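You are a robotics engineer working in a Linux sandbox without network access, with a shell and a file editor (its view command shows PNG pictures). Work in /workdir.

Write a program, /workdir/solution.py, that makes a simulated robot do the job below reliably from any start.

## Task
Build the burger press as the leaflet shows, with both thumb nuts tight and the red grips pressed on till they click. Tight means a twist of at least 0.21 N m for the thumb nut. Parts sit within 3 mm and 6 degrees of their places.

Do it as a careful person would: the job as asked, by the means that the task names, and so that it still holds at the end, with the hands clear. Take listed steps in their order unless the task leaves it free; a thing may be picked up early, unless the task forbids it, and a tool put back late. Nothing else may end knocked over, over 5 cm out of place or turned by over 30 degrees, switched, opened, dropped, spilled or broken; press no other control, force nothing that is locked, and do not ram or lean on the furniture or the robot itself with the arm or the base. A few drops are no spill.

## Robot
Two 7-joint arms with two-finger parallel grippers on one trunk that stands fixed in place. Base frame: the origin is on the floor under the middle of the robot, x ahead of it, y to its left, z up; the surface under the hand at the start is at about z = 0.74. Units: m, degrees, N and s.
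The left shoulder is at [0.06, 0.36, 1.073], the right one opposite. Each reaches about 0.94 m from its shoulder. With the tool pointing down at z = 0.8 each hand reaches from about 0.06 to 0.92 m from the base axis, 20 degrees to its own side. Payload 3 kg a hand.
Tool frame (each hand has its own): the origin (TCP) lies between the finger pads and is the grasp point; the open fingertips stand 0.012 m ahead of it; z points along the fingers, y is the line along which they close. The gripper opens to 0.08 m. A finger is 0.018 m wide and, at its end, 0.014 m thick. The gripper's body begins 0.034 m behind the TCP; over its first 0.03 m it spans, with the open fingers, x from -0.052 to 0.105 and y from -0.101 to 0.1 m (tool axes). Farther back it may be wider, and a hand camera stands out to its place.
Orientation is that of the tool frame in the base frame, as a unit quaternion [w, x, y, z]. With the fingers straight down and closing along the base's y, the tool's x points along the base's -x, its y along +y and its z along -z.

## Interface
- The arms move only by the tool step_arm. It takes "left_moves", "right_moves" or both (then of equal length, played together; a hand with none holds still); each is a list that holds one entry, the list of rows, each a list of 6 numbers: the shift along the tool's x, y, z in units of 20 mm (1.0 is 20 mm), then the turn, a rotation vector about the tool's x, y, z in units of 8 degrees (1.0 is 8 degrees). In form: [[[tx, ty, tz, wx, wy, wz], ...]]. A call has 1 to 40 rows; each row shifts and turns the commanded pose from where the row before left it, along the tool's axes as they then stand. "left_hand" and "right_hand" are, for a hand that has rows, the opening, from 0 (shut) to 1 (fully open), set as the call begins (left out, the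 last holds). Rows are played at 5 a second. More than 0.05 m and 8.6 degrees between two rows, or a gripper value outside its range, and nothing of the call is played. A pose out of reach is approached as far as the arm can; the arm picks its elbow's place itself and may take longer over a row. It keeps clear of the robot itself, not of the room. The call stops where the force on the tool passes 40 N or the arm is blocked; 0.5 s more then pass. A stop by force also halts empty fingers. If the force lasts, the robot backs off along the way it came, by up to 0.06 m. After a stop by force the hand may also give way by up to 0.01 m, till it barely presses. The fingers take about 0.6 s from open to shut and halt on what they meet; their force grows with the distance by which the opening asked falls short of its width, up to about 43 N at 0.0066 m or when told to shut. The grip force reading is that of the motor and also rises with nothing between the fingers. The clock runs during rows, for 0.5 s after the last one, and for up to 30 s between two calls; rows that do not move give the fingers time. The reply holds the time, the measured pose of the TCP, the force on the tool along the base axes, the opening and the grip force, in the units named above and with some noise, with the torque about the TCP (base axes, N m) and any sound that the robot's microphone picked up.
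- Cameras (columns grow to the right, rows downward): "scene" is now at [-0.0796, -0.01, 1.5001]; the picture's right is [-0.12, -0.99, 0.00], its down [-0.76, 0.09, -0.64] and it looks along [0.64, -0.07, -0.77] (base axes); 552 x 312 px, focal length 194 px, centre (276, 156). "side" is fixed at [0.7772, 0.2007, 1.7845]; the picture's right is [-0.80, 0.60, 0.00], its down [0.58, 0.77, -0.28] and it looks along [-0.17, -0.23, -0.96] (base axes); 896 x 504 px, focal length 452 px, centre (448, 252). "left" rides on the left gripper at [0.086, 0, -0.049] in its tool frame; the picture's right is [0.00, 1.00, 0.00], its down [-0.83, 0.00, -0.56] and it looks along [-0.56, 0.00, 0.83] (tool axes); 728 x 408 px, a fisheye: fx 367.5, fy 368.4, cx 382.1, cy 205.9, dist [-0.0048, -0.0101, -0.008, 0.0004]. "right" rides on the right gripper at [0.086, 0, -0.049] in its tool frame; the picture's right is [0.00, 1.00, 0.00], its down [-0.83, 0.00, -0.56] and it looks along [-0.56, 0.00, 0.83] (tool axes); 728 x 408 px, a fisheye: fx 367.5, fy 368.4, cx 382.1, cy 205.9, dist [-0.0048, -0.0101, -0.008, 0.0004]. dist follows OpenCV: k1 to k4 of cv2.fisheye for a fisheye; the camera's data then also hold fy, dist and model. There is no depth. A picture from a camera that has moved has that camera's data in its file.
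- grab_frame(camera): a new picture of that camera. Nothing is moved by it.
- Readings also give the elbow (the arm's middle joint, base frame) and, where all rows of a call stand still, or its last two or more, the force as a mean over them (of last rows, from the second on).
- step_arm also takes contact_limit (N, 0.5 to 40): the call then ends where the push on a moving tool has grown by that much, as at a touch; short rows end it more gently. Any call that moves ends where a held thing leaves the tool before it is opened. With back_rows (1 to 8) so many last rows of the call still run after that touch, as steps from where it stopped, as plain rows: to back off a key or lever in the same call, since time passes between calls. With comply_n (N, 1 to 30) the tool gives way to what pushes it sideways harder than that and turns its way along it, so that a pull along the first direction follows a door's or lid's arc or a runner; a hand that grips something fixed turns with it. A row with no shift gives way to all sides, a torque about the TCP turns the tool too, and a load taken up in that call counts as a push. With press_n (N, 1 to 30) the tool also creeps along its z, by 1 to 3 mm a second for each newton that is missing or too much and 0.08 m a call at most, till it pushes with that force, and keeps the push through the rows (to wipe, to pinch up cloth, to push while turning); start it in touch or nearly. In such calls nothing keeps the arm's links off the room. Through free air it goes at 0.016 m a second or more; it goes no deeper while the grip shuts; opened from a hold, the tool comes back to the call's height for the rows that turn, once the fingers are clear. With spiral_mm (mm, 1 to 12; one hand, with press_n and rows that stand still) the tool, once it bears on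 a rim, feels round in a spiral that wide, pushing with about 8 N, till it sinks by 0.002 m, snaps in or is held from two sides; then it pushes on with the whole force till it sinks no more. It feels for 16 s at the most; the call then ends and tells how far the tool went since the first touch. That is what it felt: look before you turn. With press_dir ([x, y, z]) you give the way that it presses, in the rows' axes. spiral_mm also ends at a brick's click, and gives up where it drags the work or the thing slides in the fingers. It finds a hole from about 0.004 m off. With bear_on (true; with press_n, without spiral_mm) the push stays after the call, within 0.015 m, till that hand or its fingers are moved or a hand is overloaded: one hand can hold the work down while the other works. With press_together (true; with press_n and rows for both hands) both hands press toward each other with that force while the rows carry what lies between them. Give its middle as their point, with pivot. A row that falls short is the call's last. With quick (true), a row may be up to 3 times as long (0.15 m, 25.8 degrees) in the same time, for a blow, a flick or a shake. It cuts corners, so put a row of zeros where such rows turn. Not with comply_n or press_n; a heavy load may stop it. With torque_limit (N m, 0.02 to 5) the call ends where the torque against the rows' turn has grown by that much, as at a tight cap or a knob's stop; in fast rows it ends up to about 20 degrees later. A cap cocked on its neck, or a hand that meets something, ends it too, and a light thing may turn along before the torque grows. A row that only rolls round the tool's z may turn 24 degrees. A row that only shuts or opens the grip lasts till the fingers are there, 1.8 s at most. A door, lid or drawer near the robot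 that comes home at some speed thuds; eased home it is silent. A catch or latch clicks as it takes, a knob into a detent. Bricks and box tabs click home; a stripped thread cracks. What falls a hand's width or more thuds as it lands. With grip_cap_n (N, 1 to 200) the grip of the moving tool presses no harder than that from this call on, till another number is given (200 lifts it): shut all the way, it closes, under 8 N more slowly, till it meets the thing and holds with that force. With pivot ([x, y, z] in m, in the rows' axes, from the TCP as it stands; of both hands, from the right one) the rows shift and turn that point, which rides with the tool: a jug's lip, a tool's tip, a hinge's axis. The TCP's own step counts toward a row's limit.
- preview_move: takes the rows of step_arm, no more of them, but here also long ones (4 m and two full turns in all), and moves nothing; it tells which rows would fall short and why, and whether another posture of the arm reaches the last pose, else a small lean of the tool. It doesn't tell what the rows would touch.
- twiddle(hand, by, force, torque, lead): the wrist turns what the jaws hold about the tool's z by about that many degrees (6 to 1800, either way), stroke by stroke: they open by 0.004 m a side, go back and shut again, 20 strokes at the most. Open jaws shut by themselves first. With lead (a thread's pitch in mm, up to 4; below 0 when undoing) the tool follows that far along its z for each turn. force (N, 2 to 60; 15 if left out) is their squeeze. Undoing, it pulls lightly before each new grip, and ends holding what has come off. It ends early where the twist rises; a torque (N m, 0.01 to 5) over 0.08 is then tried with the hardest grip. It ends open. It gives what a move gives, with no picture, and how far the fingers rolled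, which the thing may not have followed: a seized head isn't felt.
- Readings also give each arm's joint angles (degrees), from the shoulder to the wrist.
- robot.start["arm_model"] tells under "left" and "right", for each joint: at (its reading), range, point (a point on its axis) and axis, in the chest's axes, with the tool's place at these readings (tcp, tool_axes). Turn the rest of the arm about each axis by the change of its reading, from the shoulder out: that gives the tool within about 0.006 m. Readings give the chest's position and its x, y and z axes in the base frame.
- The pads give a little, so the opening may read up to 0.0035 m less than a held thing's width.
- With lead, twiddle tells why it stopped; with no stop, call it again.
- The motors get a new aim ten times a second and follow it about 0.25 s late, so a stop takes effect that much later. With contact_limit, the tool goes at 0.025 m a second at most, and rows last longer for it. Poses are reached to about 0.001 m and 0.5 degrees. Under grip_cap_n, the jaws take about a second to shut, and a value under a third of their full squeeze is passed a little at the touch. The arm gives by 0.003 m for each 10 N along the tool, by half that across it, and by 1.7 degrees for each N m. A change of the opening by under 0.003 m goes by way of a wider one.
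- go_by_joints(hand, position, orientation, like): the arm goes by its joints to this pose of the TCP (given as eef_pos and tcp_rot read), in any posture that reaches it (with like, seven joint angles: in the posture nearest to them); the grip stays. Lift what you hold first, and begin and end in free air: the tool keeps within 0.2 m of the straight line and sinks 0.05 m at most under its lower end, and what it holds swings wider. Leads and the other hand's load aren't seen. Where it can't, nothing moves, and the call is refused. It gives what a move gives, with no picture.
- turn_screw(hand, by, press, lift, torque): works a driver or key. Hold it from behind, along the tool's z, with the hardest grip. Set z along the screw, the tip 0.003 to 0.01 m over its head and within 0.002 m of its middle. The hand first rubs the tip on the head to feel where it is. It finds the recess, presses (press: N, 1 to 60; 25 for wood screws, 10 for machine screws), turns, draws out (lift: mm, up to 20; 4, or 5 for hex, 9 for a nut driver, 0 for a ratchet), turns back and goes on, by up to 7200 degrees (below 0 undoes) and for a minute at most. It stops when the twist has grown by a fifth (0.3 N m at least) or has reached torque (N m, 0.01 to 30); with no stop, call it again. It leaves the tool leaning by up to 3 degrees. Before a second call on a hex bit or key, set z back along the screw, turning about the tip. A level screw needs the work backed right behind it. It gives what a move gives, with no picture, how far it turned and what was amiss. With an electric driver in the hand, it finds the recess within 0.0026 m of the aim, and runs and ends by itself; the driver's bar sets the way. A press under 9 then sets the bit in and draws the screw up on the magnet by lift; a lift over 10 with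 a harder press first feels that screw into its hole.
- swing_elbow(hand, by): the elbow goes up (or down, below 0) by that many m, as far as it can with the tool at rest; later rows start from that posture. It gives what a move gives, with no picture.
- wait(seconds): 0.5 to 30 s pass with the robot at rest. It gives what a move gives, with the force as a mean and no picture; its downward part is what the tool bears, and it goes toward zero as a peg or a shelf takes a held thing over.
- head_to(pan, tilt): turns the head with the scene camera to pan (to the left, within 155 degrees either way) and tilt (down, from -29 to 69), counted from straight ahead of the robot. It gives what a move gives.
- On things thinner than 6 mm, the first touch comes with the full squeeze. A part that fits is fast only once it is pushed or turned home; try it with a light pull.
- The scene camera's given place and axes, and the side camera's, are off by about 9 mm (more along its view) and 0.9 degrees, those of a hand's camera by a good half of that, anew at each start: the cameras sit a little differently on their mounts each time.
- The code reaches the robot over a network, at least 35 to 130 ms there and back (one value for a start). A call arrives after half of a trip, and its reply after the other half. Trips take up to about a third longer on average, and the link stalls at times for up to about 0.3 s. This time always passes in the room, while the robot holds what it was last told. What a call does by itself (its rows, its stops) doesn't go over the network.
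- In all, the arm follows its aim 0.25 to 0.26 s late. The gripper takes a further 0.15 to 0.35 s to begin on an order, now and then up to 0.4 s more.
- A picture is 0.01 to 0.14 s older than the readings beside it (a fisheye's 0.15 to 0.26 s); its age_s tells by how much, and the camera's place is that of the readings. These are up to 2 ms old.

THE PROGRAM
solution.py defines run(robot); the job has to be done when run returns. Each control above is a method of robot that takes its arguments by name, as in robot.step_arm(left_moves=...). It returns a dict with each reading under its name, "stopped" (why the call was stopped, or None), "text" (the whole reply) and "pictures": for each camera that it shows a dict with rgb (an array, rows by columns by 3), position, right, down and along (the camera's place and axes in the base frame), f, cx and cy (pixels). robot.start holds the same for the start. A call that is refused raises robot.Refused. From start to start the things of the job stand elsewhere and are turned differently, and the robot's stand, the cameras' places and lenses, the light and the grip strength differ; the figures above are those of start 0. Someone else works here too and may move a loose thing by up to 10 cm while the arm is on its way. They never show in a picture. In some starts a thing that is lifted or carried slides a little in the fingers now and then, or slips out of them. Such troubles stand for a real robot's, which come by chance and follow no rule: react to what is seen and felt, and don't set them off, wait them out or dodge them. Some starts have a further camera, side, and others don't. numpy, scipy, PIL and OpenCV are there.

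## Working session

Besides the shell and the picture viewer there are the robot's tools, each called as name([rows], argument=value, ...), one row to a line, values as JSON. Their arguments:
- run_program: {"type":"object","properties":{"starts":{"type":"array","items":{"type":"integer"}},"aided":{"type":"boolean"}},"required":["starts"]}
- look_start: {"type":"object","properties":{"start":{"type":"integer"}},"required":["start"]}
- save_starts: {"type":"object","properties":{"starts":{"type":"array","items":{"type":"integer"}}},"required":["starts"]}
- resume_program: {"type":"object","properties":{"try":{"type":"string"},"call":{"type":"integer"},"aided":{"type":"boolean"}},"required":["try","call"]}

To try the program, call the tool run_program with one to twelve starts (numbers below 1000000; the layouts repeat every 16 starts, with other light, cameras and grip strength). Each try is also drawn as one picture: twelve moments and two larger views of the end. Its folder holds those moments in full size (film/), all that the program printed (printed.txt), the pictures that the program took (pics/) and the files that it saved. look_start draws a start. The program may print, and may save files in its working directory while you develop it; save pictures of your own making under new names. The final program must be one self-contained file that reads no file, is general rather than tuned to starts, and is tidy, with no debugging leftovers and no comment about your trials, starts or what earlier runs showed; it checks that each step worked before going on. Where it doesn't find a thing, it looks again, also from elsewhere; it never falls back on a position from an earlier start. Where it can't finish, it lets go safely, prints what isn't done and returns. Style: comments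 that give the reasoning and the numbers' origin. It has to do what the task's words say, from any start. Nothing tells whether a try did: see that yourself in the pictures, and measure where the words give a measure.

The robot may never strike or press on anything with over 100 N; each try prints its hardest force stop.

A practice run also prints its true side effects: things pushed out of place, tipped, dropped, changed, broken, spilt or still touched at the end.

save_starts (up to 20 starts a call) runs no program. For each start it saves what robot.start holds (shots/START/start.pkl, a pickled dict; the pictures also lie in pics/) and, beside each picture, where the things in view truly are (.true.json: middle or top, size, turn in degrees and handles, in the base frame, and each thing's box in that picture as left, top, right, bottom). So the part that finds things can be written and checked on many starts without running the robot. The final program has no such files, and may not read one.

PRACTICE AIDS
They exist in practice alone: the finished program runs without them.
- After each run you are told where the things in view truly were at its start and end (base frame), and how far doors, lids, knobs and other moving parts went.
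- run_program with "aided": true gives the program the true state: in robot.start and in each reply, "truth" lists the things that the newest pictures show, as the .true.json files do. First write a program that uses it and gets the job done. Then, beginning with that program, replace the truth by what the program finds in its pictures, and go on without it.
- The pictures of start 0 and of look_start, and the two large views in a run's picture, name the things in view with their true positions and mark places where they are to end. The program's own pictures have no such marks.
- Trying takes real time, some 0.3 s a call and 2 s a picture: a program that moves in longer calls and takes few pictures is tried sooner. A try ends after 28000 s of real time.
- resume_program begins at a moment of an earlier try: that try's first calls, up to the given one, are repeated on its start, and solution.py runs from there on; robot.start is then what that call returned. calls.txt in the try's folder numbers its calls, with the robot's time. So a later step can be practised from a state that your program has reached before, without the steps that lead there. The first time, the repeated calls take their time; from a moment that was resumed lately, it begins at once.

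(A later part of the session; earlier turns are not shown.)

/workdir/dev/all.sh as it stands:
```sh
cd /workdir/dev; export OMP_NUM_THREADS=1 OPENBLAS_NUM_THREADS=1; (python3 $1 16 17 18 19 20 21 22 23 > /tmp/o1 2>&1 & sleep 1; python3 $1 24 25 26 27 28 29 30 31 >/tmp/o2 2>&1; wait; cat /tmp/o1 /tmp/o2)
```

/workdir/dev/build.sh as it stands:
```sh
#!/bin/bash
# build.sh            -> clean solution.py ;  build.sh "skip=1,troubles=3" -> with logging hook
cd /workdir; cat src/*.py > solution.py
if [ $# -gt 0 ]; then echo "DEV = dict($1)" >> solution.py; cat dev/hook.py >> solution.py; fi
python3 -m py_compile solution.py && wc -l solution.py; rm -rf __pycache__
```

resume_program(try="025_start111", call=329)

```text
start 111: the program ran to its end; ended at 607 s after 49 calls; force stops 0; side effects: none; picture: runs/029_start111/film.png
truly, at the start (base frame, m): press base middle [0.588, 0.03, 0.815], turned -90.0 degrees; mould disc middle [0.534, 0.282, 0.755], turned -1.0 degrees; mould ring middle [0.532, 0.389, 0.77], turned -5.0 degrees; plunger middle [0.563, -0.175, 0.796], turned -90.0 degrees; mould disc middle [0.642, 0.262, 0.755], turned -35.0 degrees; mould ring middle [0.692, 0.081, 0.77], turned -159.0 degrees; plunger middle [0.475, -0.054, 0.791], turned 35.0 degrees; mould disc middle [0.768, 0.276, 0.755], turned -81.0 degrees; mould ring middle [0.473, 0.171, 0.76], turned -23.0 degrees; plunger middle [0.765, -0.171, 0.796], turned -157.0 degrees; bridge bar middle [0.768, 0.03, 0.756], turned -89.0 degrees; spacer tube middle [0.482, 0.243, 0.775], turned -86.0 degrees; spacer tube middle [0.638, -0.216, 0.785], turned -149.0 degrees; palm grip middle [0.581, -0.319, 0.766], turned -145.0 degrees; palm grip middle [0.785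, -0.289, 0.766], turned 2.0 degrees; palm grip middle [0.664, -0.278, 0.766], turned 111.0 degrees
truly, at the end (base frame, m): press base middle [0.588, 0.03, 0.815], turned -90.0 degrees; mould ring middle [0.588, 0.029, 0.789], turned -70.0 degrees; plunger middle [0.588, 0.03, 0.826], turned -92.0 degrees; mould ring middle [0.588, -0.048, 0.789], turned -176.0 degrees; plunger middle [0.588, 0.108, 0.826], turned 84.0 degrees; mould ring middle [0.589, 0.108, 0.789], turned -24.0 degrees; plunger middle [0.588, -0.048, 0.826], turned -139.0 degrees; bridge bar middle [0.588, 0.03, 0.845], turned -90.0 degrees; spacer tube middle [0.588, 0.156, 0.804], turned -100.0 degrees; spacer tube middle [0.588, -0.095, 0.804], turned -177.0 degrees; palm grip middle [0.581, -0.319, 0.766], turned -145.0 degrees; palm grip middle [0.785, -0.289, 0.766], turned 2.0 degrees; palm grip middle [0.664, -0.278, 0.766], turned 111.0 degrees; thumb nut middle [0.49, -0.141, 0.753], turned -53.0 degrees; thumb nut middle [0.493, -0.24, 0.753], turned -50.0 degrees; prep board middle [0.653, 0.03, 0.745], turned -90.0 degrees
dev stop
```

```bash
cd /workdir; d=$(ls -d runs/* | tail -1); echo $d; sed -n '/AIM/,$p' $d/log.txt | grep -v miss | cut -c1-100 | head -70
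```

```text
runs/029_start111
  AIM off seat [-2.0, -2.2, 0.0]
 #347 574.0 l 3 {'contact_limit': 6} [0.5871, 0.0251, 0.9072] F [-1.1, 1.5, -2.9] w 0.0299 j [110, 2
 #348 574.8 l 1 {'contact_limit': 6} [0.5869, 0.0274, 0.9032] F [-0.1, 0.0, -2.7] w 0.0299 j [111, 2
 #349 575.5 l 1 {'contact_limit': 6} [0.5855, 0.0264, 0.8989] F [0.3, -1.2, -2.2] w 0.0299 j [111, 2
 #350 576.7 l 3  [0.5857, 0.0264, 0.8992] F [0.5, 1.2, -2.6] w 0.0299 j [111, 2, 44, -59] 
  BEAR [-2.6 -0. ]
 #351 578.1 l 4  [0.5867, 0.0264, 0.896] F [-3.0, 0.6, 5.1] w 0.0299 j [111, 2, 43, -59] 
 #352 579.3 l 3  [0.5869, 0.0263, 0.896] F [-1.6, 0.4, 5.6] w 0.0299 j [111, 2, 43, -59] 
  BEAR [5.62 0.27]
 #353 580.0 l 1  [0.5878, 0.026, 0.8963] F [-2.9, 0.4, 6.4] w 0.0299 j [111, 2, 43, -59] 
 #354 581.2 l 3  [0.588, 0.026, 0.8963] F [-1.8, 0.7, 5.6] w 0.0299 j [111, 2, 43, -59] 
  BEAR [5.62 0.29]
 #355 582.0 l 1  [0.5882, 0.0272, 0.8961] F [0.0, -1.4, 2.7] w 0.0299 j [111, 2, 43, -59] 
 #356 583.4 l 3  [0.5877, 0.0277, 0.8961] F [-0.1, -0.9, 3.5] w 0.0299 j [111, 2, 43, -59] 
  BEAR [3.5  0.16]
 #357 584.1 l 1  [0.5871, 0.0278, 0.8961] F [2.7, -0.6, 4.9] w 0.0299 j [111, 2, 43, -59] 
 #358 585.3 l 3  [0.5864, 0.0278, 0.896] F [0.7, 0.9, 4.5] w 0.0299 j [112, 2, 43, -59] 
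  BEAR [4.5  0.25]
 #359 586.1 l 1  [0.5855, 0.0249, 0.896] F [0.0, 1.6, 6.0] w 0.0299 j [111, 1, 43, -59] 
 #360 587.3 l 3  [0.5855, 0.0249, 0.896] F [0.3, 0.9, 5.4] w 0.0299 j [111, 1, 43, -59] 
  BEAR [ 5.39 -0.21]
 #361 588.1 l 1  [0.5863, 0.0246, 0.8961] F [-3.4, 1.4, 7.1] w 0.0299 j [111, 1, 44, -59] 
 #362 589.2 l 3  [0.5864, 0.0246, 0.8961] F [-3.3, 1.3, 6.8] w 0.0299 j [111, 1, 44, -59] 
  BEAR [6.81 0.18]
 #363 590.0 l 1  [0.5896, 0.0266, 0.8959] F [-2.0, -1.1, 5.9] w 0.0299 j [111, 2, 44, -59] 
 #364 591.2 l 3  [0.5896, 0.0267, 0.8959] F [-1.5, -1.0, 6.0] w 0.0299 j [111, 2, 43, -59] 
  BEAR [6.   0.18]
 #365 592.1 l 1  [0.5871, 0.0304, 0.8916] F [3.6, 0.3, -1.6] w 0.0299 j [112, 1, 42, -59] 
 #366 593.3 l 3  [0.5871, 0.0302, 0.8918] F [3.7, 1.1, -2.6] w 0.0299 j [112, 1, 42, -59] 
  BEAR [-2.66 -0.07]
 #367 596.6 l 14 {'contact_limit': 6} [0.5874, 0.03, 0.8541] F [3.0, -1.4, 1.5] w 0.0299 j [112, 1, 
  LOWER bar True calls 4 off [1.3, 3.2, 0.4]
 #368 598.4 l 2 {'left_hand': 0.49} [0.5874, 0.03, 0.8542] F [-0.2, -0.9, -0.2] w 0.0389 j [112, 1, 
 #369 600.0 l 5  [0.5869, 0.0297, 0.8971] F [0.2, -0.6, -0.4] w 0.0389 j [112, 1, 43, -58] 
 #372 602.0 l 1  [0.5876, 0.0301, 0.9094] F [-0.2, -0.3, 0.3] w 0.0389 j [111, 1, 44, -58] 
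 #373 603.0 l 2  [0.6564, 0.0287, 0.9096] F [-0.4, -0.8, 0.3] w 0.0389 j [96, 1, 51, -62] 
 #376 605.5 l 4  [0.517, 0.0316, 0.9093] F [1.0, 0.5, 0.0] w 0.0389 j [125, -1, 39, -54] 
  BASE v7 True moved [-0.2, 0.1, -0.0] [-0.0, -0.0, 0.1] agr 0.44 
  SEATED v7 bar 0.0 True [0.6, 0.7, -0.4] agr 0.72 
END
```

```bash
cd /workdir && export OMP_NUM_THREADS=1 OPENBLAS_NUM_THREADS=1; timeout 500 bash dev/all.sh t11.py 2>&1 | cut -c1-150 | tail -20; awk 'length>120' src/*.py; bash dev/build.sh "troubles=40"
```

```text
16 20s   nut .65/92 []
17 16s   grip .69/73 []
18 21s   tube .61/90 []
19 16s   grip .70/71 []
20 22s   base .53/2 tube .62/89 []
21 17s   []
22 20s   ring .56/11 []
23 24s   []
24 21s   grip .85/140 []
25 21s   ring .55 []
26 16s   disc .80/22 []
27 29s   base .55/2 ring .57 ring .56 []
28 16s   base .57 []
29 16s   base .56 []
30 15s   base .57 []
31 20s   base .56 nut .67/43 nut .63/46 ring .53 []
2286 solution.py
```

```bash
cd /workdir && grep -n "^DEV" solution.py && ls -d runs/* | tail -3
```

```text
2128:DEV = dict(troubles=40)
runs/027_start111
runs/028_start111
runs/029_start111
```

run_program(starts=[120,123,127,129,116,117,118,119,124,128,131,126])

```text
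start 120: the program ran to its end; ended at 2145 s after 967 calls; force stops 0; side effects: none; picture: runs/030_start120/film.png
truly, at the start (base frame, m): press base middle [0.588, -0.27, 0.815], turned -90.0 degrees; mould disc middle [0.563, -0.07, 0.755], turned -90.0 degrees; mould ring middle [0.473, -0.066, 0.76], turned -120.0 degrees; plunger middle [0.756, -0.649, 0.796], turned -25.0 degrees; mould disc middle [0.655, -0.044, 0.755], turned 71.0 degrees; mould ring middle [0.772, 0.112, 0.77], turned -117.0 degrees; plunger middle [0.527, -0.652, 0.796], turned -86.0 degrees; mould disc middle [0.739, 0.023, 0.755], turned 107.0 degrees; mould ring middle [0.594, 0.144, 0.767], turned -66.0 degrees; plunger middle [0.652, -0.504, 0.796], turned 44.0 degrees; bridge bar middle [0.795, -0.257, 0.756], turned -88.0 degrees; spacer tube middle [0.68, -0.249, 0.785], turned -112.0 degrees; spacer tube middle [0.551, 0.009, 0.785], turned -153.0 degrees; palm grip middle [0.844, -0.495, 0.76], turned 83.0 degrees; palm grip middle [0.557, -0.573, 0.766], turned 39.0 degrees; palm grip middle [0.761, -0.57, 0.766], turned 151.0 degrees
truly, at the end (base frame, m): press base middle [0.587, -0.27, 0.815], turned -90.0 degrees; mould disc middle [0.587, -0.349, 0.774], turned 179.0 degrees; mould ring middle [0.587, -0.349, 0.789], turned -155.0 degrees; plunger middle [0.588, -0.271, 0.826], turned 25.0 degrees; mould disc middle [0.587, -0.271, 0.774], turned 40.0 degrees; mould ring middle [0.588, -0.193, 0.789], turned -137.0 degrees; plunger middle [0.588, -0.193, 0.826], turned -5.0 degrees; mould disc middle [0.588, -0.193, 0.774], turned 112.0 degrees; mould ring middle [0.587, -0.271, 0.789], turned -72.0 degrees; plunger middle [0.587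, -0.348, 0.826], turned 91.0 degrees; bridge bar middle [0.588, -0.271, 0.845], turned -90.0 degrees; spacer tube middle [0.588, -0.145, 0.804], turned -154.0 degrees; spacer tube middle [0.588, -0.395, 0.804], turned 170.0 degrees; palm grip middle [0.85, -0.495, 0.756], turned 81.0 degrees; palm grip middle [0.587, -0.348, 0.877], turned 110.0 degrees; palm grip middle [0.588, -0.271, 0.877], turned 171.0 degrees
Looking the table over again: the grip isn't where it was.
Looking the table over again: the grip isn't where it was.
Looking the table over again: the grip isn't where it was.
Looking the table over again: the grip isn't where it was.
Looking the table over again: the grip isn't where it was.
Looking the table over again: the grip isn't where it was.
Looking the table over again: the grip isn't where it was.
Looking the table over again: the grip isn't where it was.
Looking the table over again: the grip isn't where it was.
Looking the table over again: the grip isn't where it was.
Looking the table over again: the grip isn't where it was.
Looking the table over again: the grip isn't where it was.
Not done: 1 x grip

start 123: the program ran to its end; ended at 2678 s after 1203 calls; force stops 5, the hardest at 40 N; side effects: none; picture: runs/030_start123/film.png
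truly, at the start (base frame, m): press base middle [0.514, -0.117, 0.811], turned -138.0 degrees; mould disc middle [0.576, 0.218, 0.755], turned -96.0 degrees; mould ring middle [0.522, 0.14, 0.76], turned -166.0 degrees; plunger middle [0.529, -0.378, 0.792], turned 176.0 degrees; mould disc middle [0.756, -0.095, 0.755], turned -80.0 degrees; mould ring middle [0.687, 0.238, 0.77], turned 87.0 degrees; plunger middle [0.711, -0.221, 0.796], turned -75.0 degrees; mould disc middle [0.633, 0.096, 0.755], turned 95.0 degrees; mould ring middle [0.802, 0.184, 0.77], turned -90.0 degrees; plunger middle [0.847, -0.463, 0.796], turned -171.0 degrees; bridge bar middle [0.818, -0.12, 0.756], turned -89.0 degrees; spacer tube middle [0.838, 0.267, 0.785], turned 139.0 degrees; spacer tube middle [0.819, 0.065, 0.785], turned 110.0 degrees; palm grip middle [0.828, -0.383, 0.766], turned -107.0 degrees; palm grip middle [0.516, -0.3, 0.756], turned -97.0 degrees; palm grip middle [0.737, -0.396, 0.766], turned -18.0 degrees
truly, at the end (base frame, m): press base middle [0.514, -0.119, 0.811], turned -138.0 degrees; mould disc middle [0.573, -0.067, 0.774], turned -86.0 degrees; mould ring middle [0.456, -0.171, 0.782], turned 131.0 degrees; plunger middle [0.454, -0.172, 0.819], turned -154.0 degrees; mould disc middle [0.515, -0.119, 0.77], turned -43.0 degrees; mould ring middle [0.573, -0.067, 0.788], turned 86.0 degrees; plunger middle [0.513, -0.12, 0.822], turned -103.0 degrees; mould disc middle [0.457, -0.17, 0.767], turned 73.0 degrees; mould ring middle [0.514, -0.119, 0.785], turned -115.0 degrees; plunger middle [0.571, -0.067, 0.825], turned -75.0 degrees; bridge bar middle [0.818, -0.12, 0.756], turned -89.0 degrees; spacer tube middle [0.42, -0.202, 0.795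], turned 151.0 degrees; spacer tube middle [0.871, 0.074, 0.749], turned -4.0 degrees; palm grip middle [0.828, -0.383, 0.766], turned -107.0 degrees; palm grip middle [0.516, -0.3, 0.756], turned -97.0 degrees; palm grip middle [0.737, -0.396, 0.766], turned -18.0 degrees
Looking the table over again: the plunger hasn't stayed in its place.
Looking the table over again: the tube slipped.
Looking the table over again: the tube slipped.
Looking the table over again: the left arm was stopped on its way.
Looking the table over again: the tube can't be got at.
Looking the table over again: the left arm was stopped on its way.
Looking the table over again: the tube can't be got at.
Looking the table over again: the left arm was stopped on its way.
Looking the table over again: no tube is to be seen.
Looking the table over again: the tube can't be got at.
Looking the table over again: the left arm was stopped on its way.
Looking the table over again: the tube isn't where it was.
Looking the table over again: the left arm was stopped on its way.
Looking the table over again: the tube can't be got at.
Not done: 1 x tube, 1 x bar, 2 x nut, 3 x grip

start 127: the program ran to its end; ended at 1231 s after 559 calls; force stops 0; side effects: none; picture: runs/030_start127/film.png
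truly, at the start (base frame, m): press base middle [0.588, 0.03, 0.815], turned -90.0 degrees; mould disc middle [0.534, 0.282, 0.755], turned -1.0 degrees; mould ring middle [0.532, 0.389, 0.77], turned -5.0 degrees; plunger middle [0.563, -0.175, 0.796], turned -90.0 degrees; mould disc middle [0.642, 0.262, 0.755], turned -35.0 degrees; mould ring middle [0.692, 0.081, 0.77], turned -159.0 degrees; plunger middle [0.475, -0.054, 0.791], turned 35.0 degrees; mould disc middle [0.768, 0.276, 0.755], turned -81.0 degrees; mould ring middle [0.473, 0.171, 0.76], turned -23.0 degrees; plunger middle [0.765, -0.171, 0.796], turned -157.0 degrees; bridge bar middle [0.768, 0.03, 0.756], turned -89.0 degrees; spacer tube middle [0.482, 0.243, 0.775], turned -86.0 degrees; spacer tube middle [0.638, -0.216, 0.785], turned -149.0 degrees; palm grip middle [0.581, -0.319, 0.766], turned -145.0 degrees; palm grip middle [0.785, -0.289, 0.766], turned 2.0 degrees; palm grip middle [0.664, -0.278, 0.766], turned 111.0 degrees
truly, at the end (base frame, m): press base middle [0.587, 0.03, 0.815], turned -90.0 degrees; mould disc middle [0.588, 0.031, 0.774], turned 26.0 degrees; mould ring middle [0.588, 0.031, 0.789], turned -28.0 degrees; plunger middle [0.588, 0.031, 0.826], turned -70.0 degrees; mould disc middle [0.587, 0.109, 0.774], turned -35.0 degrees; mould ring middle [0.587, -0.048, 0.789], turned 177.0 degrees; plunger middle [0.588, 0.109, 0.826], turned 84.0 degrees; mould disc middle [0.587, -0.048, 0.774], turned -97.0 degrees; mould ring middle [0.587, 0.109, 0.789], turned -26.0 degrees; plunger middle [0.588, -0.047, 0.826], turned -137.0 degrees; bridge bar middle [0.588, 0.031, 0.845], turned -90.0 degrees; spacer tube middle [0.588, 0.155, 0.804], turned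 -113.0 degrees; spacer tube middle [0.588, -0.095, 0.804], turned 173.0 degrees; palm grip middle [0.588, 0.109, 0.877], turned -122.0 degrees; palm grip middle [0.588, -0.047, 0.877], turned 59.0 degrees; palm grip middle [0.588, 0.031, 0.877], turned 140.0 degrees
The press is built.

start 129: the program ran to its end; ended at 1375 s after 663 calls; force stops 0; side effects: none; picture: runs/030_start129/film.png
truly, at the start (base frame, m): press base middle [0.588, -0.17, 0.815], turned -90.0 degrees; mould disc middle [0.563, 0.03, 0.755], turned -90.0 degrees; mould ring middle [0.467, 0.063, 0.76], turned 32.0 degrees; plunger middle [0.471, -0.341, 0.787], turned -154.0 degrees; mould disc middle [0.653, 0.033, 0.755], turned -90.0 degrees; mould ring middle [0.625, 0.201, 0.77], turned 118.0 degrees; plunger middle [0.479, -0.483, 0.791], turned -78.0 degrees; mould disc middle [0.515, 0.186, 0.755], turned -162.0 degrees; mould ring middle [0.752, 0.134, 0.77], turned -90.0 degrees; plunger middle [0.644, -0.406, 0.796], turned 159.0 degrees; bridge bar middle [0.768, -0.17, 0.756], turned -89.0 degrees; spacer tube middle [0.78, 0.21, 0.785], turned -162.0 degrees; spacer tube middle [0.725, 0.062, 0.785], turned -170.0 degrees; palm grip middle [0.403, -0.543, 0.757], turned 29.0 degrees; palm grip middle [0.66, -0.563, 0.766], turned 4.0 degrees; palm grip middle [0.768, -0.451, 0.766], turned -173.0 degrees
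truly, at the end (base frame, m): press base middle [0.587, -0.17, 0.815], turned -90.0 degrees; mould disc middle [0.587, -0.17, 0.774], turned -110.0 degrees; mould ring middle [0.587, -0.247, 0.789], turned -52.0 degrees; plunger middle [0.587, -0.17, 0.826], turned -133.0 degrees; mould disc middle [0.587, -0.092, 0.774], turned -36.0 degrees; mould ring middle [0.587, -0.091, 0.789], turned 85.0 degrees; plunger middle [0.588, -0.247, 0.826], turned 13.0 degrees; mould disc middle [0.587, -0.248, 0.774], turned -163.0 degrees; mould ring middle [0.587, -0.17, 0.789], turned -135.0 degrees; plunger middle [0.587, -0.091, 0.826], turned -157.0 degrees; bridge bar middle [0.587, -0.17, 0.845], turned -90.0 degrees; spacer tube middle [0.587, -0.044, 0.804], turned 166.0 degrees; spacer tube middle [0.588, -0.295, 0.804], turned 170.0 degrees; palm grip middle [0.588, -0.247, 0.877], turned 69.0 degrees; palm grip middle [0.587, -0.17, 0.877], turned 86.0 degrees; palm grip middle [0.587, -0.091, 0.877], turned -135.0 degrees
Looking the table over again: the disc slipped.
Looking the table over again: the ring slipped.
Looking the table over again: the plunger slipped.
The press is built.

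start 116: the program ran to its end; ended at 1359 s after 648 calls; force stops 1, the hardest at 40 N; side effects: none; picture: runs/030_start116/film.png
truly, at the start (base frame, m): press base middle [0.514, -0.176, 0.811], turned 149.0 degrees; mould disc middle [0.585, 0.023, 0.755], turned -149.0 degrees; mould ring middle [0.608, 0.114, 0.77], turned 28.0 degrees; plunger middle [0.847, -0.491, 0.796], turned -96.0 degrees; mould disc middle [0.701, 0.051, 0.755], turned 170.0 degrees; mould ring middle [0.71, 0.137, 0.77], turned -90.0 degrees; plunger middle [0.677, -0.398, 0.796], turned -123.0 degrees; mould disc middle [0.803, 0.204, 0.755], turned -118.0 degrees; mould ring middle [0.793, 0.106, 0.77], turned -4.0 degrees; plunger middle [0.828, -0.396, 0.796], turned -40.0 degrees; bridge bar middle [0.818, -0.17, 0.756], turned -89.0 degrees; spacer tube middle [0.626, 0.28, 0.749], turned 7.0 degrees; spacer tube middle [0.709, -0.136, 0.785], turned -47.0 degrees; palm grip middle [0.602, -0.564, 0.766], turned 125.0 degrees; palm grip middle [0.709, -0.538, 0.766], turned 159.0 degrees; palm grip middle [0.624, -0.503, 0.766], turned -69.0 degrees
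truly, at the end (base frame, m): press base middle [0.509, -0.176, 0.811], turned 149.0 degrees; mould disc middle [0.577, -0.217, 0.773], turned -113.0 degrees; mould ring middle [0.577, -0.217, 0.788], turned 17.0 degrees; plunger middle [0.575, -0.217, 0.825], turned 9.0 degrees; mould disc middle [0.511, -0.176, 0.77], turned 155.0 degrees; mould ring middle [0.444, -0.137, 0.782], turned -103.0 degrees; plunger middle [0.509, -0.176, 0.822], turned -115.0 degrees; mould disc middle [0.444, -0.136, 0.767], turned -82.0 degrees; mould ring middle [0.511, -0.176, 0.785], turned -39.0 degrees; plunger middle [0.442, -0.136, 0.819], turned 0.0 degrees; bridge bar middle [0.508, -0.175, 0.841], turned -31.0 degrees; spacer tube middle [0.402, -0.111, 0.795], turned -14.0 degrees; spacer tube middle [0.615, -0.241, 0.805], turned -14.0 degrees; palm grip middle [0.573, -0.217, 0.876], turned -144.0 degrees; palm grip middle [0.507, -0.175, 0.873], turned -76.0 degrees; palm grip middle [0.44, -0.135, 0.87], turned -12.0 degrees
Looking the table over again: the plunger slipped.
The press is built.

start 117: the program ran to its end; ended at 1384 s after 660 calls; force stops 0; side effects: none; picture: runs/030_start117/film.png
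truly, at the start (base frame, m): press base middle [0.588, -0.17, 0.815], turned -90.0 degrees; mould disc middle [0.414, -0.014, 0.746], turned -177.0 degrees; mould ring middle [0.575, 0.195, 0.77], turned 146.0 degrees; plunger middle [0.479, -0.398, 0.791], turned -67.0 degrees; mould disc middle [0.623, 0.036, 0.755], turned -171.0 degrees; mould ring middle [0.662, 0.195, 0.77], turned -96.0 degrees; plunger middle [0.766, -0.482, 0.796], turned -50.0 degrees; mould disc middle [0.724, 0.048, 0.755], turned 102.0 degrees; mould ring middle [0.77, 0.182, 0.77], turned -41.0 degrees; plunger middle [0.774, -0.356, 0.796], turned -178.0 degrees; bridge bar middle [0.768, -0.17, 0.756], turned -89.0 degrees; spacer tube middle [0.489, 0.008, 0.775], turned 55.0 degrees; spacer tube middle [0.7, -0.285, 0.785], turned -120.0 degrees; palm grip middle [0.618, -0.511, 0.766], turned -22.0 degrees; palm grip middle [0.668, -0.45, 0.766], turned 125.0 degrees; palm grip middle [0.755, -0.56, 0.766], turned -169.0 degrees
truly, at the end (base frame, m): press base middle [0.587, -0.17, 0.815], turned -90.0 degrees; mould disc middle [0.587, -0.248, 0.774], turned -145.0 degrees; mould ring middle [0.587, -0.248, 0.789], turned 54.0 degrees; plunger middle [0.587, -0.248, 0.826], turned 13.0 degrees; mould disc middle [0.587, -0.17, 0.774], turned 139.0 degrees; mould ring middle [0.588, -0.092, 0.789], turned -143.0 degrees; plunger middle [0.588, -0.092, 0.826], turned -21.0 degrees; mould disc middle [0.587, -0.092, 0.774], turned 115.0 degrees; mould ring middle [0.587, -0.17, 0.789], turned -116.0 degrees; plunger middle [0.587, -0.17, 0.826], turned -139.0 degrees; bridge bar middle [0.588, -0.169, 0.845], turned -90.0 degrees; spacer tube middle [0.587, -0.045,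 0.804], turned 12.0 degrees; spacer tube middle [0.587, -0.295, 0.804], turned -124.0 degrees; palm grip middle [0.588, -0.092, 0.877], turned 11.0 degrees; palm grip middle [0.587, -0.248, 0.877], turned 145.0 degrees; palm grip middle [0.587, -0.17, 0.877], turned -56.0 degrees
Looking the table over again: the disc slipped.
Looking the table over again: the ring slipped.
The press is built.

start 118: the program ran to its end; ended at 1406 s after 687 calls; force stops 0; side effects: none; picture: runs/030_start118/film.png
truly, at the start (base frame, m): press base middle [0.588, -0.22, 0.815], turned -90.0 degrees; mould disc middle [0.67, 0.15, 0.755], turned -150.0 degrees; mould ring middle [0.477, -0.159, 0.765], turned -30.0 degrees; plunger middle [0.693, -0.602, 0.796], turned -74.0 degrees; mould disc middle [0.427, -0.246, 0.746], turned 92.0 degrees; mould ring middle [0.579, 0.169, 0.77], turned -54.0 degrees; plunger middle [0.518, -0.595, 0.796], turned 24.0 degrees; mould disc middle [0.484, 0.01, 0.751], turned 68.0 degrees; mould ring middle [0.77, 0.095, 0.77], turned 115.0 degrees; plunger middle [0.823, -0.482, 0.792], turned -71.0 degrees; bridge bar middle [0.768, -0.22, 0.756], turned -89.0 degrees; spacer tube middle [0.767, -0.038, 0.785], turned -150.0 degrees; spacer tube middle [0.594, 0.085, 0.785], turned 104.0 degrees; palm grip middle [0.475, -0.397, 0.756], turned -137.0 degrees; palm grip middle [0.486, -0.518, 0.756], turned -130.0 degrees; palm grip middle [0.581, -0.487, 0.766], turned -47.0 degrees
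truly, at the end (base frame, m): press base middle [0.586, -0.221, 0.815], turned -90.0 degrees; mould disc middle [0.587, -0.143, 0.774], turned -140.0 degrees; mould ring middle [0.586, -0.299, 0.789], turned -17.0 degrees; plunger middle [0.586, -0.221, 0.826], turned -14.0 degrees; mould disc middle [0.586, -0.299, 0.774], turned 116.0 degrees; mould ring middle [0.586, -0.222, 0.789], turned -80.0 degrees; plunger middle [0.587, -0.299, 0.826], turned 110.0 degrees; mould disc middle [0.586, -0.221, 0.774], turned 118.0 degrees; mould ring middle [0.587, -0.144, 0.789], turned 112.0 degrees; plunger middle [0.586, -0.144, 0.826], turned -10.0 degrees; bridge bar middle [0.587, -0.221, 0.845], turned -90.0 degrees; spacer tube middle [0.587, -0.096, 0.804], turned -144.0 degrees; spacer tube middle [0.585, -0.346, 0.804], turned 36.0 degrees; palm grip middle [0.587, -0.299, 0.877], turned -61.0 degrees; palm grip middle [0.586, -0.144, 0.877], turned -49.0 degrees; palm grip middle [0.587, -0.221, 0.877], turned -34.0 degrees
Looking the table over again: the disc slipped.
Looking the table over again: the ring slipped.
Looking the table over again: the bar slipped.
The press is built.

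start 119: the program ran to its end; ended at 1346 s after 647 calls; force stops 0; side effects: none; picture: runs/030_start119/film.png
truly, at the start (base frame, m): press base middle [0.638, -0.12, 0.815], turned -90.0 degrees; mould disc middle [0.492, -0.039, 0.746], turned -91.0 degrees; mould ring middle [0.61, 0.245, 0.77], turned 25.0 degrees; plunger middle [0.575, -0.351, 0.796], turned 14.0 degrees; mould disc middle [0.703, 0.083, 0.755], turned -90.0 degrees; mould ring middle [0.714, 0.207, 0.77], turned -175.0 degrees; plunger middle [0.691, -0.354, 0.796], turned 26.0 degrees; mould disc middle [0.793, 0.086, 0.755], turned -90.0 degrees; mould ring middle [0.812, 0.247, 0.77], turned -176.0 degrees; plunger middle [0.876, -0.319, 0.792], turned -98.0 degrees; bridge bar middle [0.818, -0.12, 0.756], turned -89.0 degrees; spacer tube middle [0.867, -0.25, 0.775], turned 160.0 degrees; spacer tube middle [0.517, -0.196, 0.775], turned 98.0 degrees; palm grip middle [0.636, -0.452, 0.766], turned 44.0 degrees; palm grip middle [0.738, -0.486, 0.766], turned -176.0 degrees; palm grip middle [0.557, -0.482, 0.766], turned -94.0 degrees
truly, at the end (base frame, m): press base middle [0.636, -0.12, 0.815], turned -90.0 degrees; mould disc middle [0.636, -0.199, 0.774], turned -120.0 degrees; mould ring middle [0.636, -0.12, 0.789], turned -6.0 degrees; plunger middle [0.636, -0.12, 0.826], turned 33.0 degrees; mould disc middle [0.636, -0.043, 0.774], turned -60.0 degrees; mould ring middle [0.636, -0.199, 0.789], turned 178.0 degrees; plunger middle [0.636, -0.199, 0.826], turned 46.0 degrees; mould disc middle [0.637, -0.12, 0.774], turned -65.0 degrees; mould ring middle [0.637, -0.043, 0.789], turned 174.0 degrees; plunger middle [0.637,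 -0.042, 0.826], turned -49.0 degrees; bridge bar middle [0.637, -0.12, 0.845], turned -90.0 degrees; spacer tube middle [0.636, 0.005, 0.804], turned -157.0 degrees; spacer tube middle [0.637, -0.245, 0.804], turned 62.0 degrees; palm grip middle [0.636, -0.12, 0.877], turned 70.0 degrees; palm grip middle [0.636, -0.199, 0.877], turned -32.0 degrees; palm grip middle [0.637, -0.042, 0.877], turned -31.0 degrees
Looking the table over again: the disc isn't where it was.
Looking the table over again: the plunger slipped.
The press is built.

start 124: the program ran to its end; ended at 1402 s after 693 calls; force stops 0; side effects: none; picture: runs/030_start124/film.png
truly, at the start (base frame, m): press base middle [0.688, -0.07, 0.815], turned -90.0 degrees; mould disc middle [0.53, -0.123, 0.746], turned -171.0 degrees; mould ring middle [0.793, 0.045, 0.77], turned -51.0 degrees; plunger middle [0.614, -0.445, 0.796], turned -123.0 degrees; mould disc middle [0.529, 0.012, 0.746], turned 80.0 degrees; mould ring middle [0.568, 0.154, 0.76], turned -136.0 degrees; plunger middle [0.68, -0.268, 0.796], turned -62.0 degrees; mould disc middle [0.691, 0.132, 0.755], turned 61.0 degrees; mould ring middle [0.822, 0.296, 0.77], turned 47.0 degrees; plunger middle [0.864, -0.362, 0.796], turned 93.0 degrees; bridge bar middle [0.868, -0.07, 0.756], turned -89.0 degrees; spacer tube middle [0.821, -0.183, 0.785], turned -59.0 degrees; spacer tube middle [0.805, -0.142, 0.785], turned 150.0 degrees; palm grip middle [0.573, -0.333, 0.756], turned 151.0 degrees; palm grip middle [0.733, -0.456, 0.766], turned 94.0 degrees; palm grip middle [0.739, -0.382, 0.766], turned -180.0 degrees
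truly, at the end (base frame, m): press base middle [0.687, -0.07, 0.815], turned -90.0 degrees; mould disc middle [0.687, -0.07, 0.774], turned 174.0 degrees; mould ring middle [0.687, -0.07, 0.789], turned -81.0 degrees; plunger middle [0.686, -0.07, 0.826], turned -96.0 degrees; mould disc middle [0.687, -0.148, 0.774], turned 124.0 degrees; mould ring middle [0.687, -0.147, 0.789], turned 153.0 degrees; plunger middle [0.687, -0.147, 0.826], turned -46.0 degrees; mould disc middle [0.687, 0.008, 0.774], turned 64.0 degrees; mould ring middle [0.687, 0.008, 0.789], turned 121.0 degrees; plunger middle [0.687, 0.009, 0.826], turned 165.0 degrees; bridge bar middle [0.687, -0.069, 0.845], turned -90.0 degrees; spacer tube middle [0.687, 0.055, 0.804], turned -38.0 degrees; spacer tube middle [0.688, -0.195, 0.804], turned 118.0 degrees; palm grip middle [0.687, 0.009, 0.877], turned 176.0 degrees; palm grip middle [0.686, -0.07, 0.877], turned -155.0 degrees; palm grip middle [0.687, -0.147, 0.877], turned -141.0 degrees
Looking the table over again: the disc isn't where it was.
Looking the table over again: the right hand didn't get all the way down.
Looking the table over again: the left hand didn't get all the way down.
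The press is built.

start 128: the program ran to its end; ended at 1273 s after 590 calls; force stops 0; side effects: none; picture: runs/030_start128/film.png
truly, at the start (base frame, m): press base middle [0.506, -0.018, 0.813], turned -1.0 degrees; mould disc middle [0.426, 0.113, 0.746], turned -98.0 degrees; mould ring middle [0.532, 0.321, 0.77], turned 55.0 degrees; plunger middle [0.57, -0.239, 0.796], turned -115.0 degrees; mould disc middle [0.626, 0.132, 0.755], turned -7.0 degrees; mould ring middle [0.644, 0.26, 0.77], turned -77.0 degrees; plunger middle [0.502, -0.379, 0.796], turned -135.0 degrees; mould disc middle [0.726, 0.146, 0.755], turned 87.0 degrees; mould ring middle [0.756, 0.245, 0.77], turned -73.0 degrees; plunger middle [0.603, -0.133, 0.796], turned -149.0 degrees; bridge bar middle [0.763, -0.078, 0.756], turned -89.0 degrees; spacer tube middle [0.698, 0.003, 0.785], turned 8.0 degrees; spacer tube middle [0.505, -0.237, 0.785], turned 146.0 degrees; palm grip middle [0.673, -0.459, 0.766], turned 163.0 degrees; palm grip middle [0.748, -0.433, 0.766], turned -2.0 degrees; palm grip middle [0.69, -0.096, 0.766], turned 75.0 degrees
truly, at the end (base frame, m): press base middle [0.498, -0.017, 0.812], turned -2.0 degrees; mould disc middle [0.577, -0.02, 0.774], turned -176.0 degrees; mould ring middle [0.422, -0.014, 0.784], turned 80.0 degrees; plunger middle [0.42, -0.014, 0.821], turned -48.0 degrees; mould disc middle [0.499, -0.017, 0.771], turned -6.0 degrees; mould ring middle [0.576, -0.021, 0.788], turned -123.0 degrees; plunger middle [0.575, -0.021, 0.825], turned -148.0 degrees; mould disc middle [0.422, -0.014, 0.769], turned 130.0 degrees; mould ring middle [0.499, -0.018, 0.786], turned -86.0 degrees; plunger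 middle [0.498, -0.017, 0.823], turned -113.0 degrees; bridge bar middle [0.497, -0.017, 0.842], turned 178.0 degrees; spacer tube middle [0.373, -0.012, 0.798], turned 69.0 degrees; spacer tube middle [0.623, -0.022, 0.804], turned 109.0 degrees; palm grip middle [0.496, -0.017, 0.874], turned -21.0 degrees; palm grip middle [0.574, -0.021, 0.876], turned -62.0 degrees; palm grip middle [0.419, -0.014, 0.872], turned 121.0 degrees
The press is built.

start 131: the program ran to its end; ended at 1772 s after 836 calls; force stops 0; side effects: none; picture: runs/030_start131/film.png
truly, at the start (base frame, m): press base middle [0.528, -0.213, 0.812], turned 113.0 degrees; mould disc middle [0.594, 0.036, 0.755], turned 25.0 degrees; mould ring middle [0.539, 0.148, 0.767], turned -116.0 degrees; plunger middle [0.562, -0.553, 0.796], turned -21.0 degrees; mould disc middle [0.71, 0.008, 0.755], turned 11.0 degrees; mould ring middle [0.67, 0.163, 0.77], turned 47.0 degrees; plunger middle [0.652, -0.543, 0.796], turned -76.0 degrees; mould disc middle [0.795, 0.038, 0.755], turned -90.0 degrees; mould ring middle [0.794, 0.174, 0.77], turned -85.0 degrees; plunger middle [0.737, -0.069, 0.796], turned -3.0 degrees; bridge bar middle [0.758, -0.292, 0.756], turned -104.0 degrees; spacer tube middle [0.723, -0.122, 0.785], turned 81.0 degrees; spacer tube middle [0.887, -0.237, 0.775], turned -160.0 degrees; palm grip middle [0.452, -0.42, 0.757], turned 76.0 degrees; palm grip middle [0.726, -0.554, 0.766], turned -115.0 degrees; palm grip middle [0.632, -0.41, 0.766], turned 135.0 degrees
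truly, at the end (base frame, m): press base middle [0.524, -0.216, 0.811], turned 109.0 degrees; mould disc middle [0.501, -0.143, 0.768], turned -2.0 degrees; mould ring middle [0.551, -0.291, 0.786], turned -98.0 degrees; plunger middle [0.498, -0.142, 0.82], turned 84.0 degrees; mould disc middle [0.552, -0.291, 0.772], turned 17.0 degrees; mould ring middle [0.526, -0.217, 0.784], turned 16.0 degrees; plunger middle [0.523, -0.217, 0.822], turned -8.0 degrees; mould disc middle [0.527, -0.217, 0.77], turned -174.0 degrees; mould ring middle [0.5, -0.143, 0.783], turned -103.0 degrees; plunger middle [0.548, -0.291, 0.824], turned 35.0 degrees; bridge bar middle [0.522, -0.216, 0.84], turned -71.0 degrees; spacer tube middle [0.485, -0.097, 0.796], turned 56.0 degrees; spacer tube middle [0.564, -0.334, 0.802], turned -91.0 degrees; palm grip middle [0.545, -0.29, 0.874], turned 154.0 degrees; palm grip middle [0.495, -0.142, 0.87], turned 43.0 degrees; palm grip middle [0.52, -0.217, 0.872], turned 176.0 degrees
Looking the table over again: the disc slipped.
Looking the table over again: the nut isn't where it was.
Looking the table over again: the nut isn't where it was.
Looking the table over again: the right hand didn't get all the way down.
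Looking the table over again: the nut isn't where it was.
Looking the table over again: the nut isn't where it was.
Looking the table over again: the grip slipped.
The press is built.

start 126: the program ran to its end; ended at 1336 s after 626 calls; force stops 0; side effects: none; picture: runs/030_start126/film.png
truly, at the start (base frame, m): press base middle [0.53, -0.18, 0.815], turned -64.0 degrees; mould disc middle [0.648, 0.084, 0.755], turned 142.0 degrees; mould ring middle [0.568, 0.14, 0.77], turned -90.0 degrees; plunger middle [0.563, -0.375, 0.796], turned -90.0 degrees; mould disc middle [0.486, 0.08, 0.752], turned -162.0 degrees; mould ring middle [0.596, 0.223, 0.77], turned -163.0 degrees; plunger middle [0.567, -0.507, 0.796], turned -64.0 degrees; mould disc middle [0.743, 0.036, 0.755], turned -90.0 degrees; mould ring middle [0.783, 0.203, 0.77], turned 0.0 degrees; plunger middle [0.829, -0.455, 0.791], turned 82.0 degrees; bridge bar middle [0.768, -0.17, 0.756], turned -89.0 degrees; spacer tube middle [0.513, 0.017, 0.785], turned -83.0 degrees; spacer tube middle [0.701, -0.078, 0.785], turned 8.0 degrees; palm grip middle [0.468, -0.445, 0.756], turned -132.0 degrees; palm grip middle [0.826, -0.388, 0.756], turned -30.0 degrees; palm grip middle [0.691, -0.2, 0.766], turned -148.0 degrees
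truly, at the end (base frame, m): press base middle [0.527, -0.183, 0.815], turned -66.0 degrees; mould disc middle [0.558, -0.254, 0.774], turned 98.0 degrees; mould ring middle [0.558, -0.254, 0.789], turned -138.0 degrees; plunger middle [0.558, -0.255, 0.826], turned -74.0 degrees; mould disc middle [0.527, -0.183, 0.774], turned 112.0 degrees; mould ring middle [0.527, -0.183, 0.789], turned 168.0 degrees; plunger middle [0.495, -0.113, 0.826], turned -3.0 degrees; mould disc middle [0.495, -0.112, 0.774], turned 4.0 degrees; mould ring middle [0.496, -0.112, 0.789], turned 8.0 degrees; plunger middle [0.526, -0.183, 0.826], turned 167.0 degrees; bridge bar middle [0.527, -0.183, 0.845], turned -66.0 degrees; spacer tube middle [0.475, -0.07, 0.804], turned -128.0 degrees; spacer tube middle [0.578, -0.297, 0.804], turned -3.0 degrees; palm grip middle [0.495, -0.113, 0.877], turned -21.0 degrees; palm grip middle [0.558, -0.255, 0.877], turned 36.0 degrees; palm grip middle [0.526, -0.183, 0.877], turned -153.0 degrees
Looking the table over again: the ring slipped.
Looking the table over again: the plunger slipped.
The press is built.
```

```bash
cd /workdir; cp -r src /tmp/src_v5; grep -E "^(PLAN|TROUBLE|STOCK|  LOOSE)" runs/030_start120/log.txt | tail -52 | head -30 | cut -c1-200
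```

```text
  LOOSE v140 grip moved [0.1, 0.1, 0.0] cred 0.00 
STOCK v154 missing {} 32s ba59,-27 gr84,-50/140
PLAN call 629 grip [84.3, -49.6, 76.0] RELAY right cost 194.4 37.0s tilt 20 pitch -160 at [-1.7, 0.0, 11.3] open 0.056 drag 0.000 goal [42.0, -8.2, 77.2]
  LOOSE v155 grip moved [0.8, 0.8, 0.2] cred 0.76 
TROUBLE the grip isn't where it was
  LOOSE v156 grip moved [-0.1, 0.1, 0.2] cred 0.00 
STOCK v170 missing {} 22s ba59,-27 gr84,-50/140
PLAN call 662 grip [84.3, -49.6, 76.0] RELAY right cost 197.2 33.1s tilt 17 pitch -152 at [-2.3, 0.0, 11.6] open 0.056 drag 0.000 goal [42.0, -8.2, 77.2]
  LOOSE v171 grip moved [1.1, 0.5, 0.1] cred 0.79 
TROUBLE the grip isn't where it was
  LOOSE v172 grip moved [-0.2, 0.1, 0.2] cred 0.00 
STOCK v186 missing {} 18s ba59,-27 gr84,-50/146
PLAN call 694 grip [84.5, -49.6, 76.0] RELAY right cost 209.6 31.9s tilt 22 pitch -168 at [-1.0, 0.0, 11.1] open 0.056 drag 0.000 goal [42.0, -8.2, 77.2]
  LOOSE v187 grip moved [0.4, 0.5, 0.0] cred 0.76 
TROUBLE the grip isn't where it was
  LOOSE v188 grip moved [0.2, 0.0, -0.0] cred 0.00 
STOCK v202 missing {} 23s ba59,-27 gr84,-50/146
PLAN call 728 grip [84.5, -49.6, 76.0] RELAY right cost 198.4 33.1s tilt 23 pitch -168 at [-1.0, 0.0, 11.1] open 0.044 drag 0.000 goal [42.0, -8.2, 77.2]
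  LOOSE v203 grip moved [-0.3, 1.1, 0.1] cred 0.76 
TROUBLE the grip isn't where it was
  LOOSE v204 grip moved [0.3, 0.1, -0.0] cred 0.00 
STOCK v218 missing {} 22s ba59,-27 gr85,-50/154
PLAN call 761 grip [84.8, -49.6, 75.9] RELAY right cost 217.7 37.2s tilt 22 pitch -176 at [-0.3, 0.0, 11.0] open 0.056 drag 0.000 goal [42.0, -8.2, 77.2]
  LOOSE v219 grip moved [-0.5, 0.9, 0.1] cred 0.67 
TROUBLE the grip isn't where it was
  LOOSE v220 grip moved [0.3, 0.1, 0.1] cred 0.00 
STOCK v234 missing {} 22s ba59,-27 gr85,-50/154
PLAN call 795 grip [84.8, -49.5, 75.8] RELAY right cost 225.9 33.2s tilt 22 pitch -176 at [-0.3, 0.0, 11.0] open 0.056 drag 0.000 goal [42.0, -8.2, 77.2]
  LOOSE v235 grip moved [1.5, 0.3, 0.1] cred 0.75 
TROUBLE the grip isn't where it was
```

```bash
cd /workdir && awk '/^PLAN call .* tube/{f=1} f' runs/030_start123/log.txt | grep -E "^(PLAN|TROUBLE|STOCK|  LOOSE)|stopped in" | grep -v TOUCH | cut -c1-250 | head -50
```

```text
PLAN call 299 tube [81.9, 6.5, 78.5] -0.125 left cost 3.1 4.9s tilt 16 pitch -16 at [0.0, 0.0, 68.0] open 0.040 drag 0.000 goal [42.1, -20.2, 77.6]
  LOOSE v83 tube moved [0.0, 0.0, -0.0] cred 0.68 
  LOOSE v84 tube moved [0.6, -0.4, 0.0] cred 0.59 
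 #309 501.2 l 11  [0.8191, 0.0653, 0.9025] F [-0.6, 0.2, 1.4] w 0.0 j [67, 4, 45, -19] stopped in row 8 (left hand): the held thing left the tool; the commanded pose is now the measured one
TROUBLE the tube slipped
STOCK v98 missing {} 3s ba51,-12/2 ba82,-12 gr74,-40 gr83,-38 gr52,-30 tu84,27 nu64,-32 nu72,-50 tu83,10/88
PLAN call 335 tube [83.7, 26.7, 78.5] -0.125 left cost 3.2 2.2s tilt 8 pitch 8 at [0.0, 0.0, 68.0] open 0.040 drag 0.000 goal [42.1, -20.1, 77.6]
  LOOSE v99 tube moved [0.7, -0.3, -0.0] cred 0.85 
  LOOSE v100 tube moved [0.0, -0.0, -0.0] cred 0.81 
PLAN call 362 tube [83.3, 10.3, 76.0] RELAY left cost 14.0 8.5s tilt 13 pitch 80 at [8.9, 0.0, 62.6] open 0.032 drag 0.000 goal [45.6, 19.1, 74.0]
  LOOSE v105 tube moved [-0.1, -0.4, -0.0] cred 0.74 
  LOOSE v106 tube moved [0.1, 0.0, -0.2] cred 0.56 
 #372 608.3 l 13  [0.8168, 0.0811, 0.8575] F [-0.2, 1.1, 0.0] w 0.0 j [65, 6, 47, 78] stopped in row 8 (left hand): the held thing left the tool; the commanded pose is now the measured one
TROUBLE the tube slipped
STOCK v120 missing {'tube': 1} 30s ba51,-12/2 ba82,-12 gr74,-40 gr83,-38 gr52,-30 nu64,-32 nu72,-50
STOCK v134 missing {'tube': 1} 36s ba51,-12/2 ba82,-12 gr74,-40 gr83,-38 gr52,-30 nu64,-32 nu72,-50
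STOCK v148 missing {} 48s ba51,-12/2 ba82,-12 gr74,-40 gr83,-38 gr52,-30 nu64,-32 nu72,-50 tu87,64
PLAN call 444 tube [87.5, 64.1, 77.5] RELAY left cost 8.5 11.6s tilt 24 pitch 24 at [2.0, 0.0, 72.6] open 0.040 drag 0.000 goal [45.6, 19.1, 74.0]
 #445 791.9 l 21 {'left_hand': 0.5} [0.8064, 0.6116, 0.9327] F [0.0, 0.8, 0.0] w 0.0398 j [82, -12, 37, -128] stopped in row 20 (left hand): the force on the tool passed its limit at 40 N (the readings are from after the stop); the commanded pose is 
TROUBLE the left arm was stopped on its way
STOCK v162 missing {'tube': 1} 28s ba51,-12/3 ba82,-12 gr74,-40 gr83,-38 gr52,-30 nu64,-32 nu72,-50
STOCK v176 missing {'tube': 1} 31s ba51,-12/2 ba82,-12 gr74,-40 gr83,-38 gr52,-30 nu64,-32 nu72,-50
STOCK v190 missing {} 56s ba51,-12/3 ba82,-12 gr74,-40 gr83,-38 gr52,-30 nu64,-32 nu72,-50 tu89,-5/88
PLAN call 514 tube [89.2, -4.9, 75.1] 0.125 None cost inf 16.7s 
TROUBLE the tube can't be got at
STOCK v204 missing {'tube': 1} 37s ba51,-12/2 ba82,-12 gr74,-40 gr83,-38 gr52,-30 nu64,-32 nu72,-50
STOCK v218 missing {'tube': 1} 41s ba51,-12/2 ba82,-12 gr74,-40 gr83,-38 gr52,-30 nu64,-32 nu72,-50
STOCK v232 missing {} 76s ba51,-12/2 ba82,-12 gr74,-40 gr83,-38 gr52,-30 nu64,-32 nu72,-50 tu87,64
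PLAN call 583 tube [87.4, 64.0, 77.5] RELAY left cost 8.5 16.1s tilt 24 pitch 24 at [2.0, 0.0, 72.6] open 0.040 drag 0.000 goal [45.6, 19.4, 74.0]
 #584 1138.8 l 20 {'left_hand': 0.5} [0.8063, 0.6122, 0.93] F [-1.4, 1.2, -1.3] w 0.0401 j [79, -45, 46, -113] stopped in row 20 (left hand): the force on the tool passed its limit at 40 N (the readings are from after the stop); the commanded pose is
TROUBLE the left arm was stopped on its way
STOCK v246 missing {'tube': 1} 42s ba51,-12/2 ba82,-12 gr74,-40 gr83,-38 gr52,-30 nu64,-32 nu72,-50
STOCK v260 missing {'tube': 1} 65s ba51,-12/2 ba82,-12 gr74,-40 gr83,-38 gr52,-30 nu64,-32 nu72,-50
STOCK v274 missing {} 83s ba51,-12/2 ba82,-12 gr74,-40 gr83,-38 gr52,-30 nu64,-32 nu72,-50 tu92,-8/82
PLAN call 654 tube [91.7, -7.8, 75.4] 0.125 None cost inf 17.5s 
TROUBLE the tube can't be got at
STOCK v288 missing {'tube': 1} 39s ba51,-12/2 ba82,-12 gr74,-40 gr83,-38 gr52,-30 nu64,-32 nu72,-50
STOCK v302 missing {'tube': 1} 46s ba51,-12/2 ba82,-12 gr74,-40 gr83,-38 gr52,-30 nu64,-32 nu72,-50
STOCK v316 missing {} 67s ba51,-12/2 ba82,-12 gr74,-40 gr83,-38 gr52,-30 nu64,-32 nu72,-50 tu87,64
PLAN call 724 tube [87.4, 64.1, 77.5] 0.125 left cost 6.6 1.4s tilt 24 pitch 24 at [2.0, 0.0, 72.6] open 0.040 drag 0.000 goal [60.8, -3.5, 78.5]
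 #725 1492.2 l 21 {'left_hand': 0.5} [0.806, 0.613, 0.9321] F [-1.5, 0.7, -0.4] w 0.0404 j [80, -45, 45, -114] stopped in row 20 (left hand): the force on the tool passed its limit at 40 N (the readings are from after the stop); the commanded pose is
TROUBLE the left arm was stopped on its way
STOCK v330 missing {'tube': 1} 35s ba51,-12/3 ba82,-12 gr74,-40 gr83,-38 gr52,-30 nu64,-32 nu72,-50
STOCK v344 missing {'tube': 1} 51s ba51,-12/3 ba82,-12 gr74,-40 gr83,-38 gr52,-30 nu64,-32 nu72,-50
STOCK v358 missing {'tube': 1} 67s ba51,-12/3 ba82,-12 gr74,-40 gr83,-38 gr52,-30 nu64,-32 nu72,-50
TROUBLE no tube is to be seen
STOCK v372 missing {'tube': 1} 35s ba51,-12/2 ba82,-12 gr74,-40 gr83,-38 gr52,-30 nu64,-32 nu72,-50
STOCK v386 missing {'tube': 1} 41s ba51,-12/3 ba82,-12 gr74,-40 gr83,-38 gr52,-30 nu64,-32 nu72,-50
STOCK v400 missing {} 65s ba51,-12/3 ba82,-12 gr74,-40 gr83,-38 gr52,-30 nu64,-32 nu72,-50 tu88,65/89
PLAN call 865 tube [88.5, 65.4, 74.6] 0.125 None cost inf 16.2s 
```

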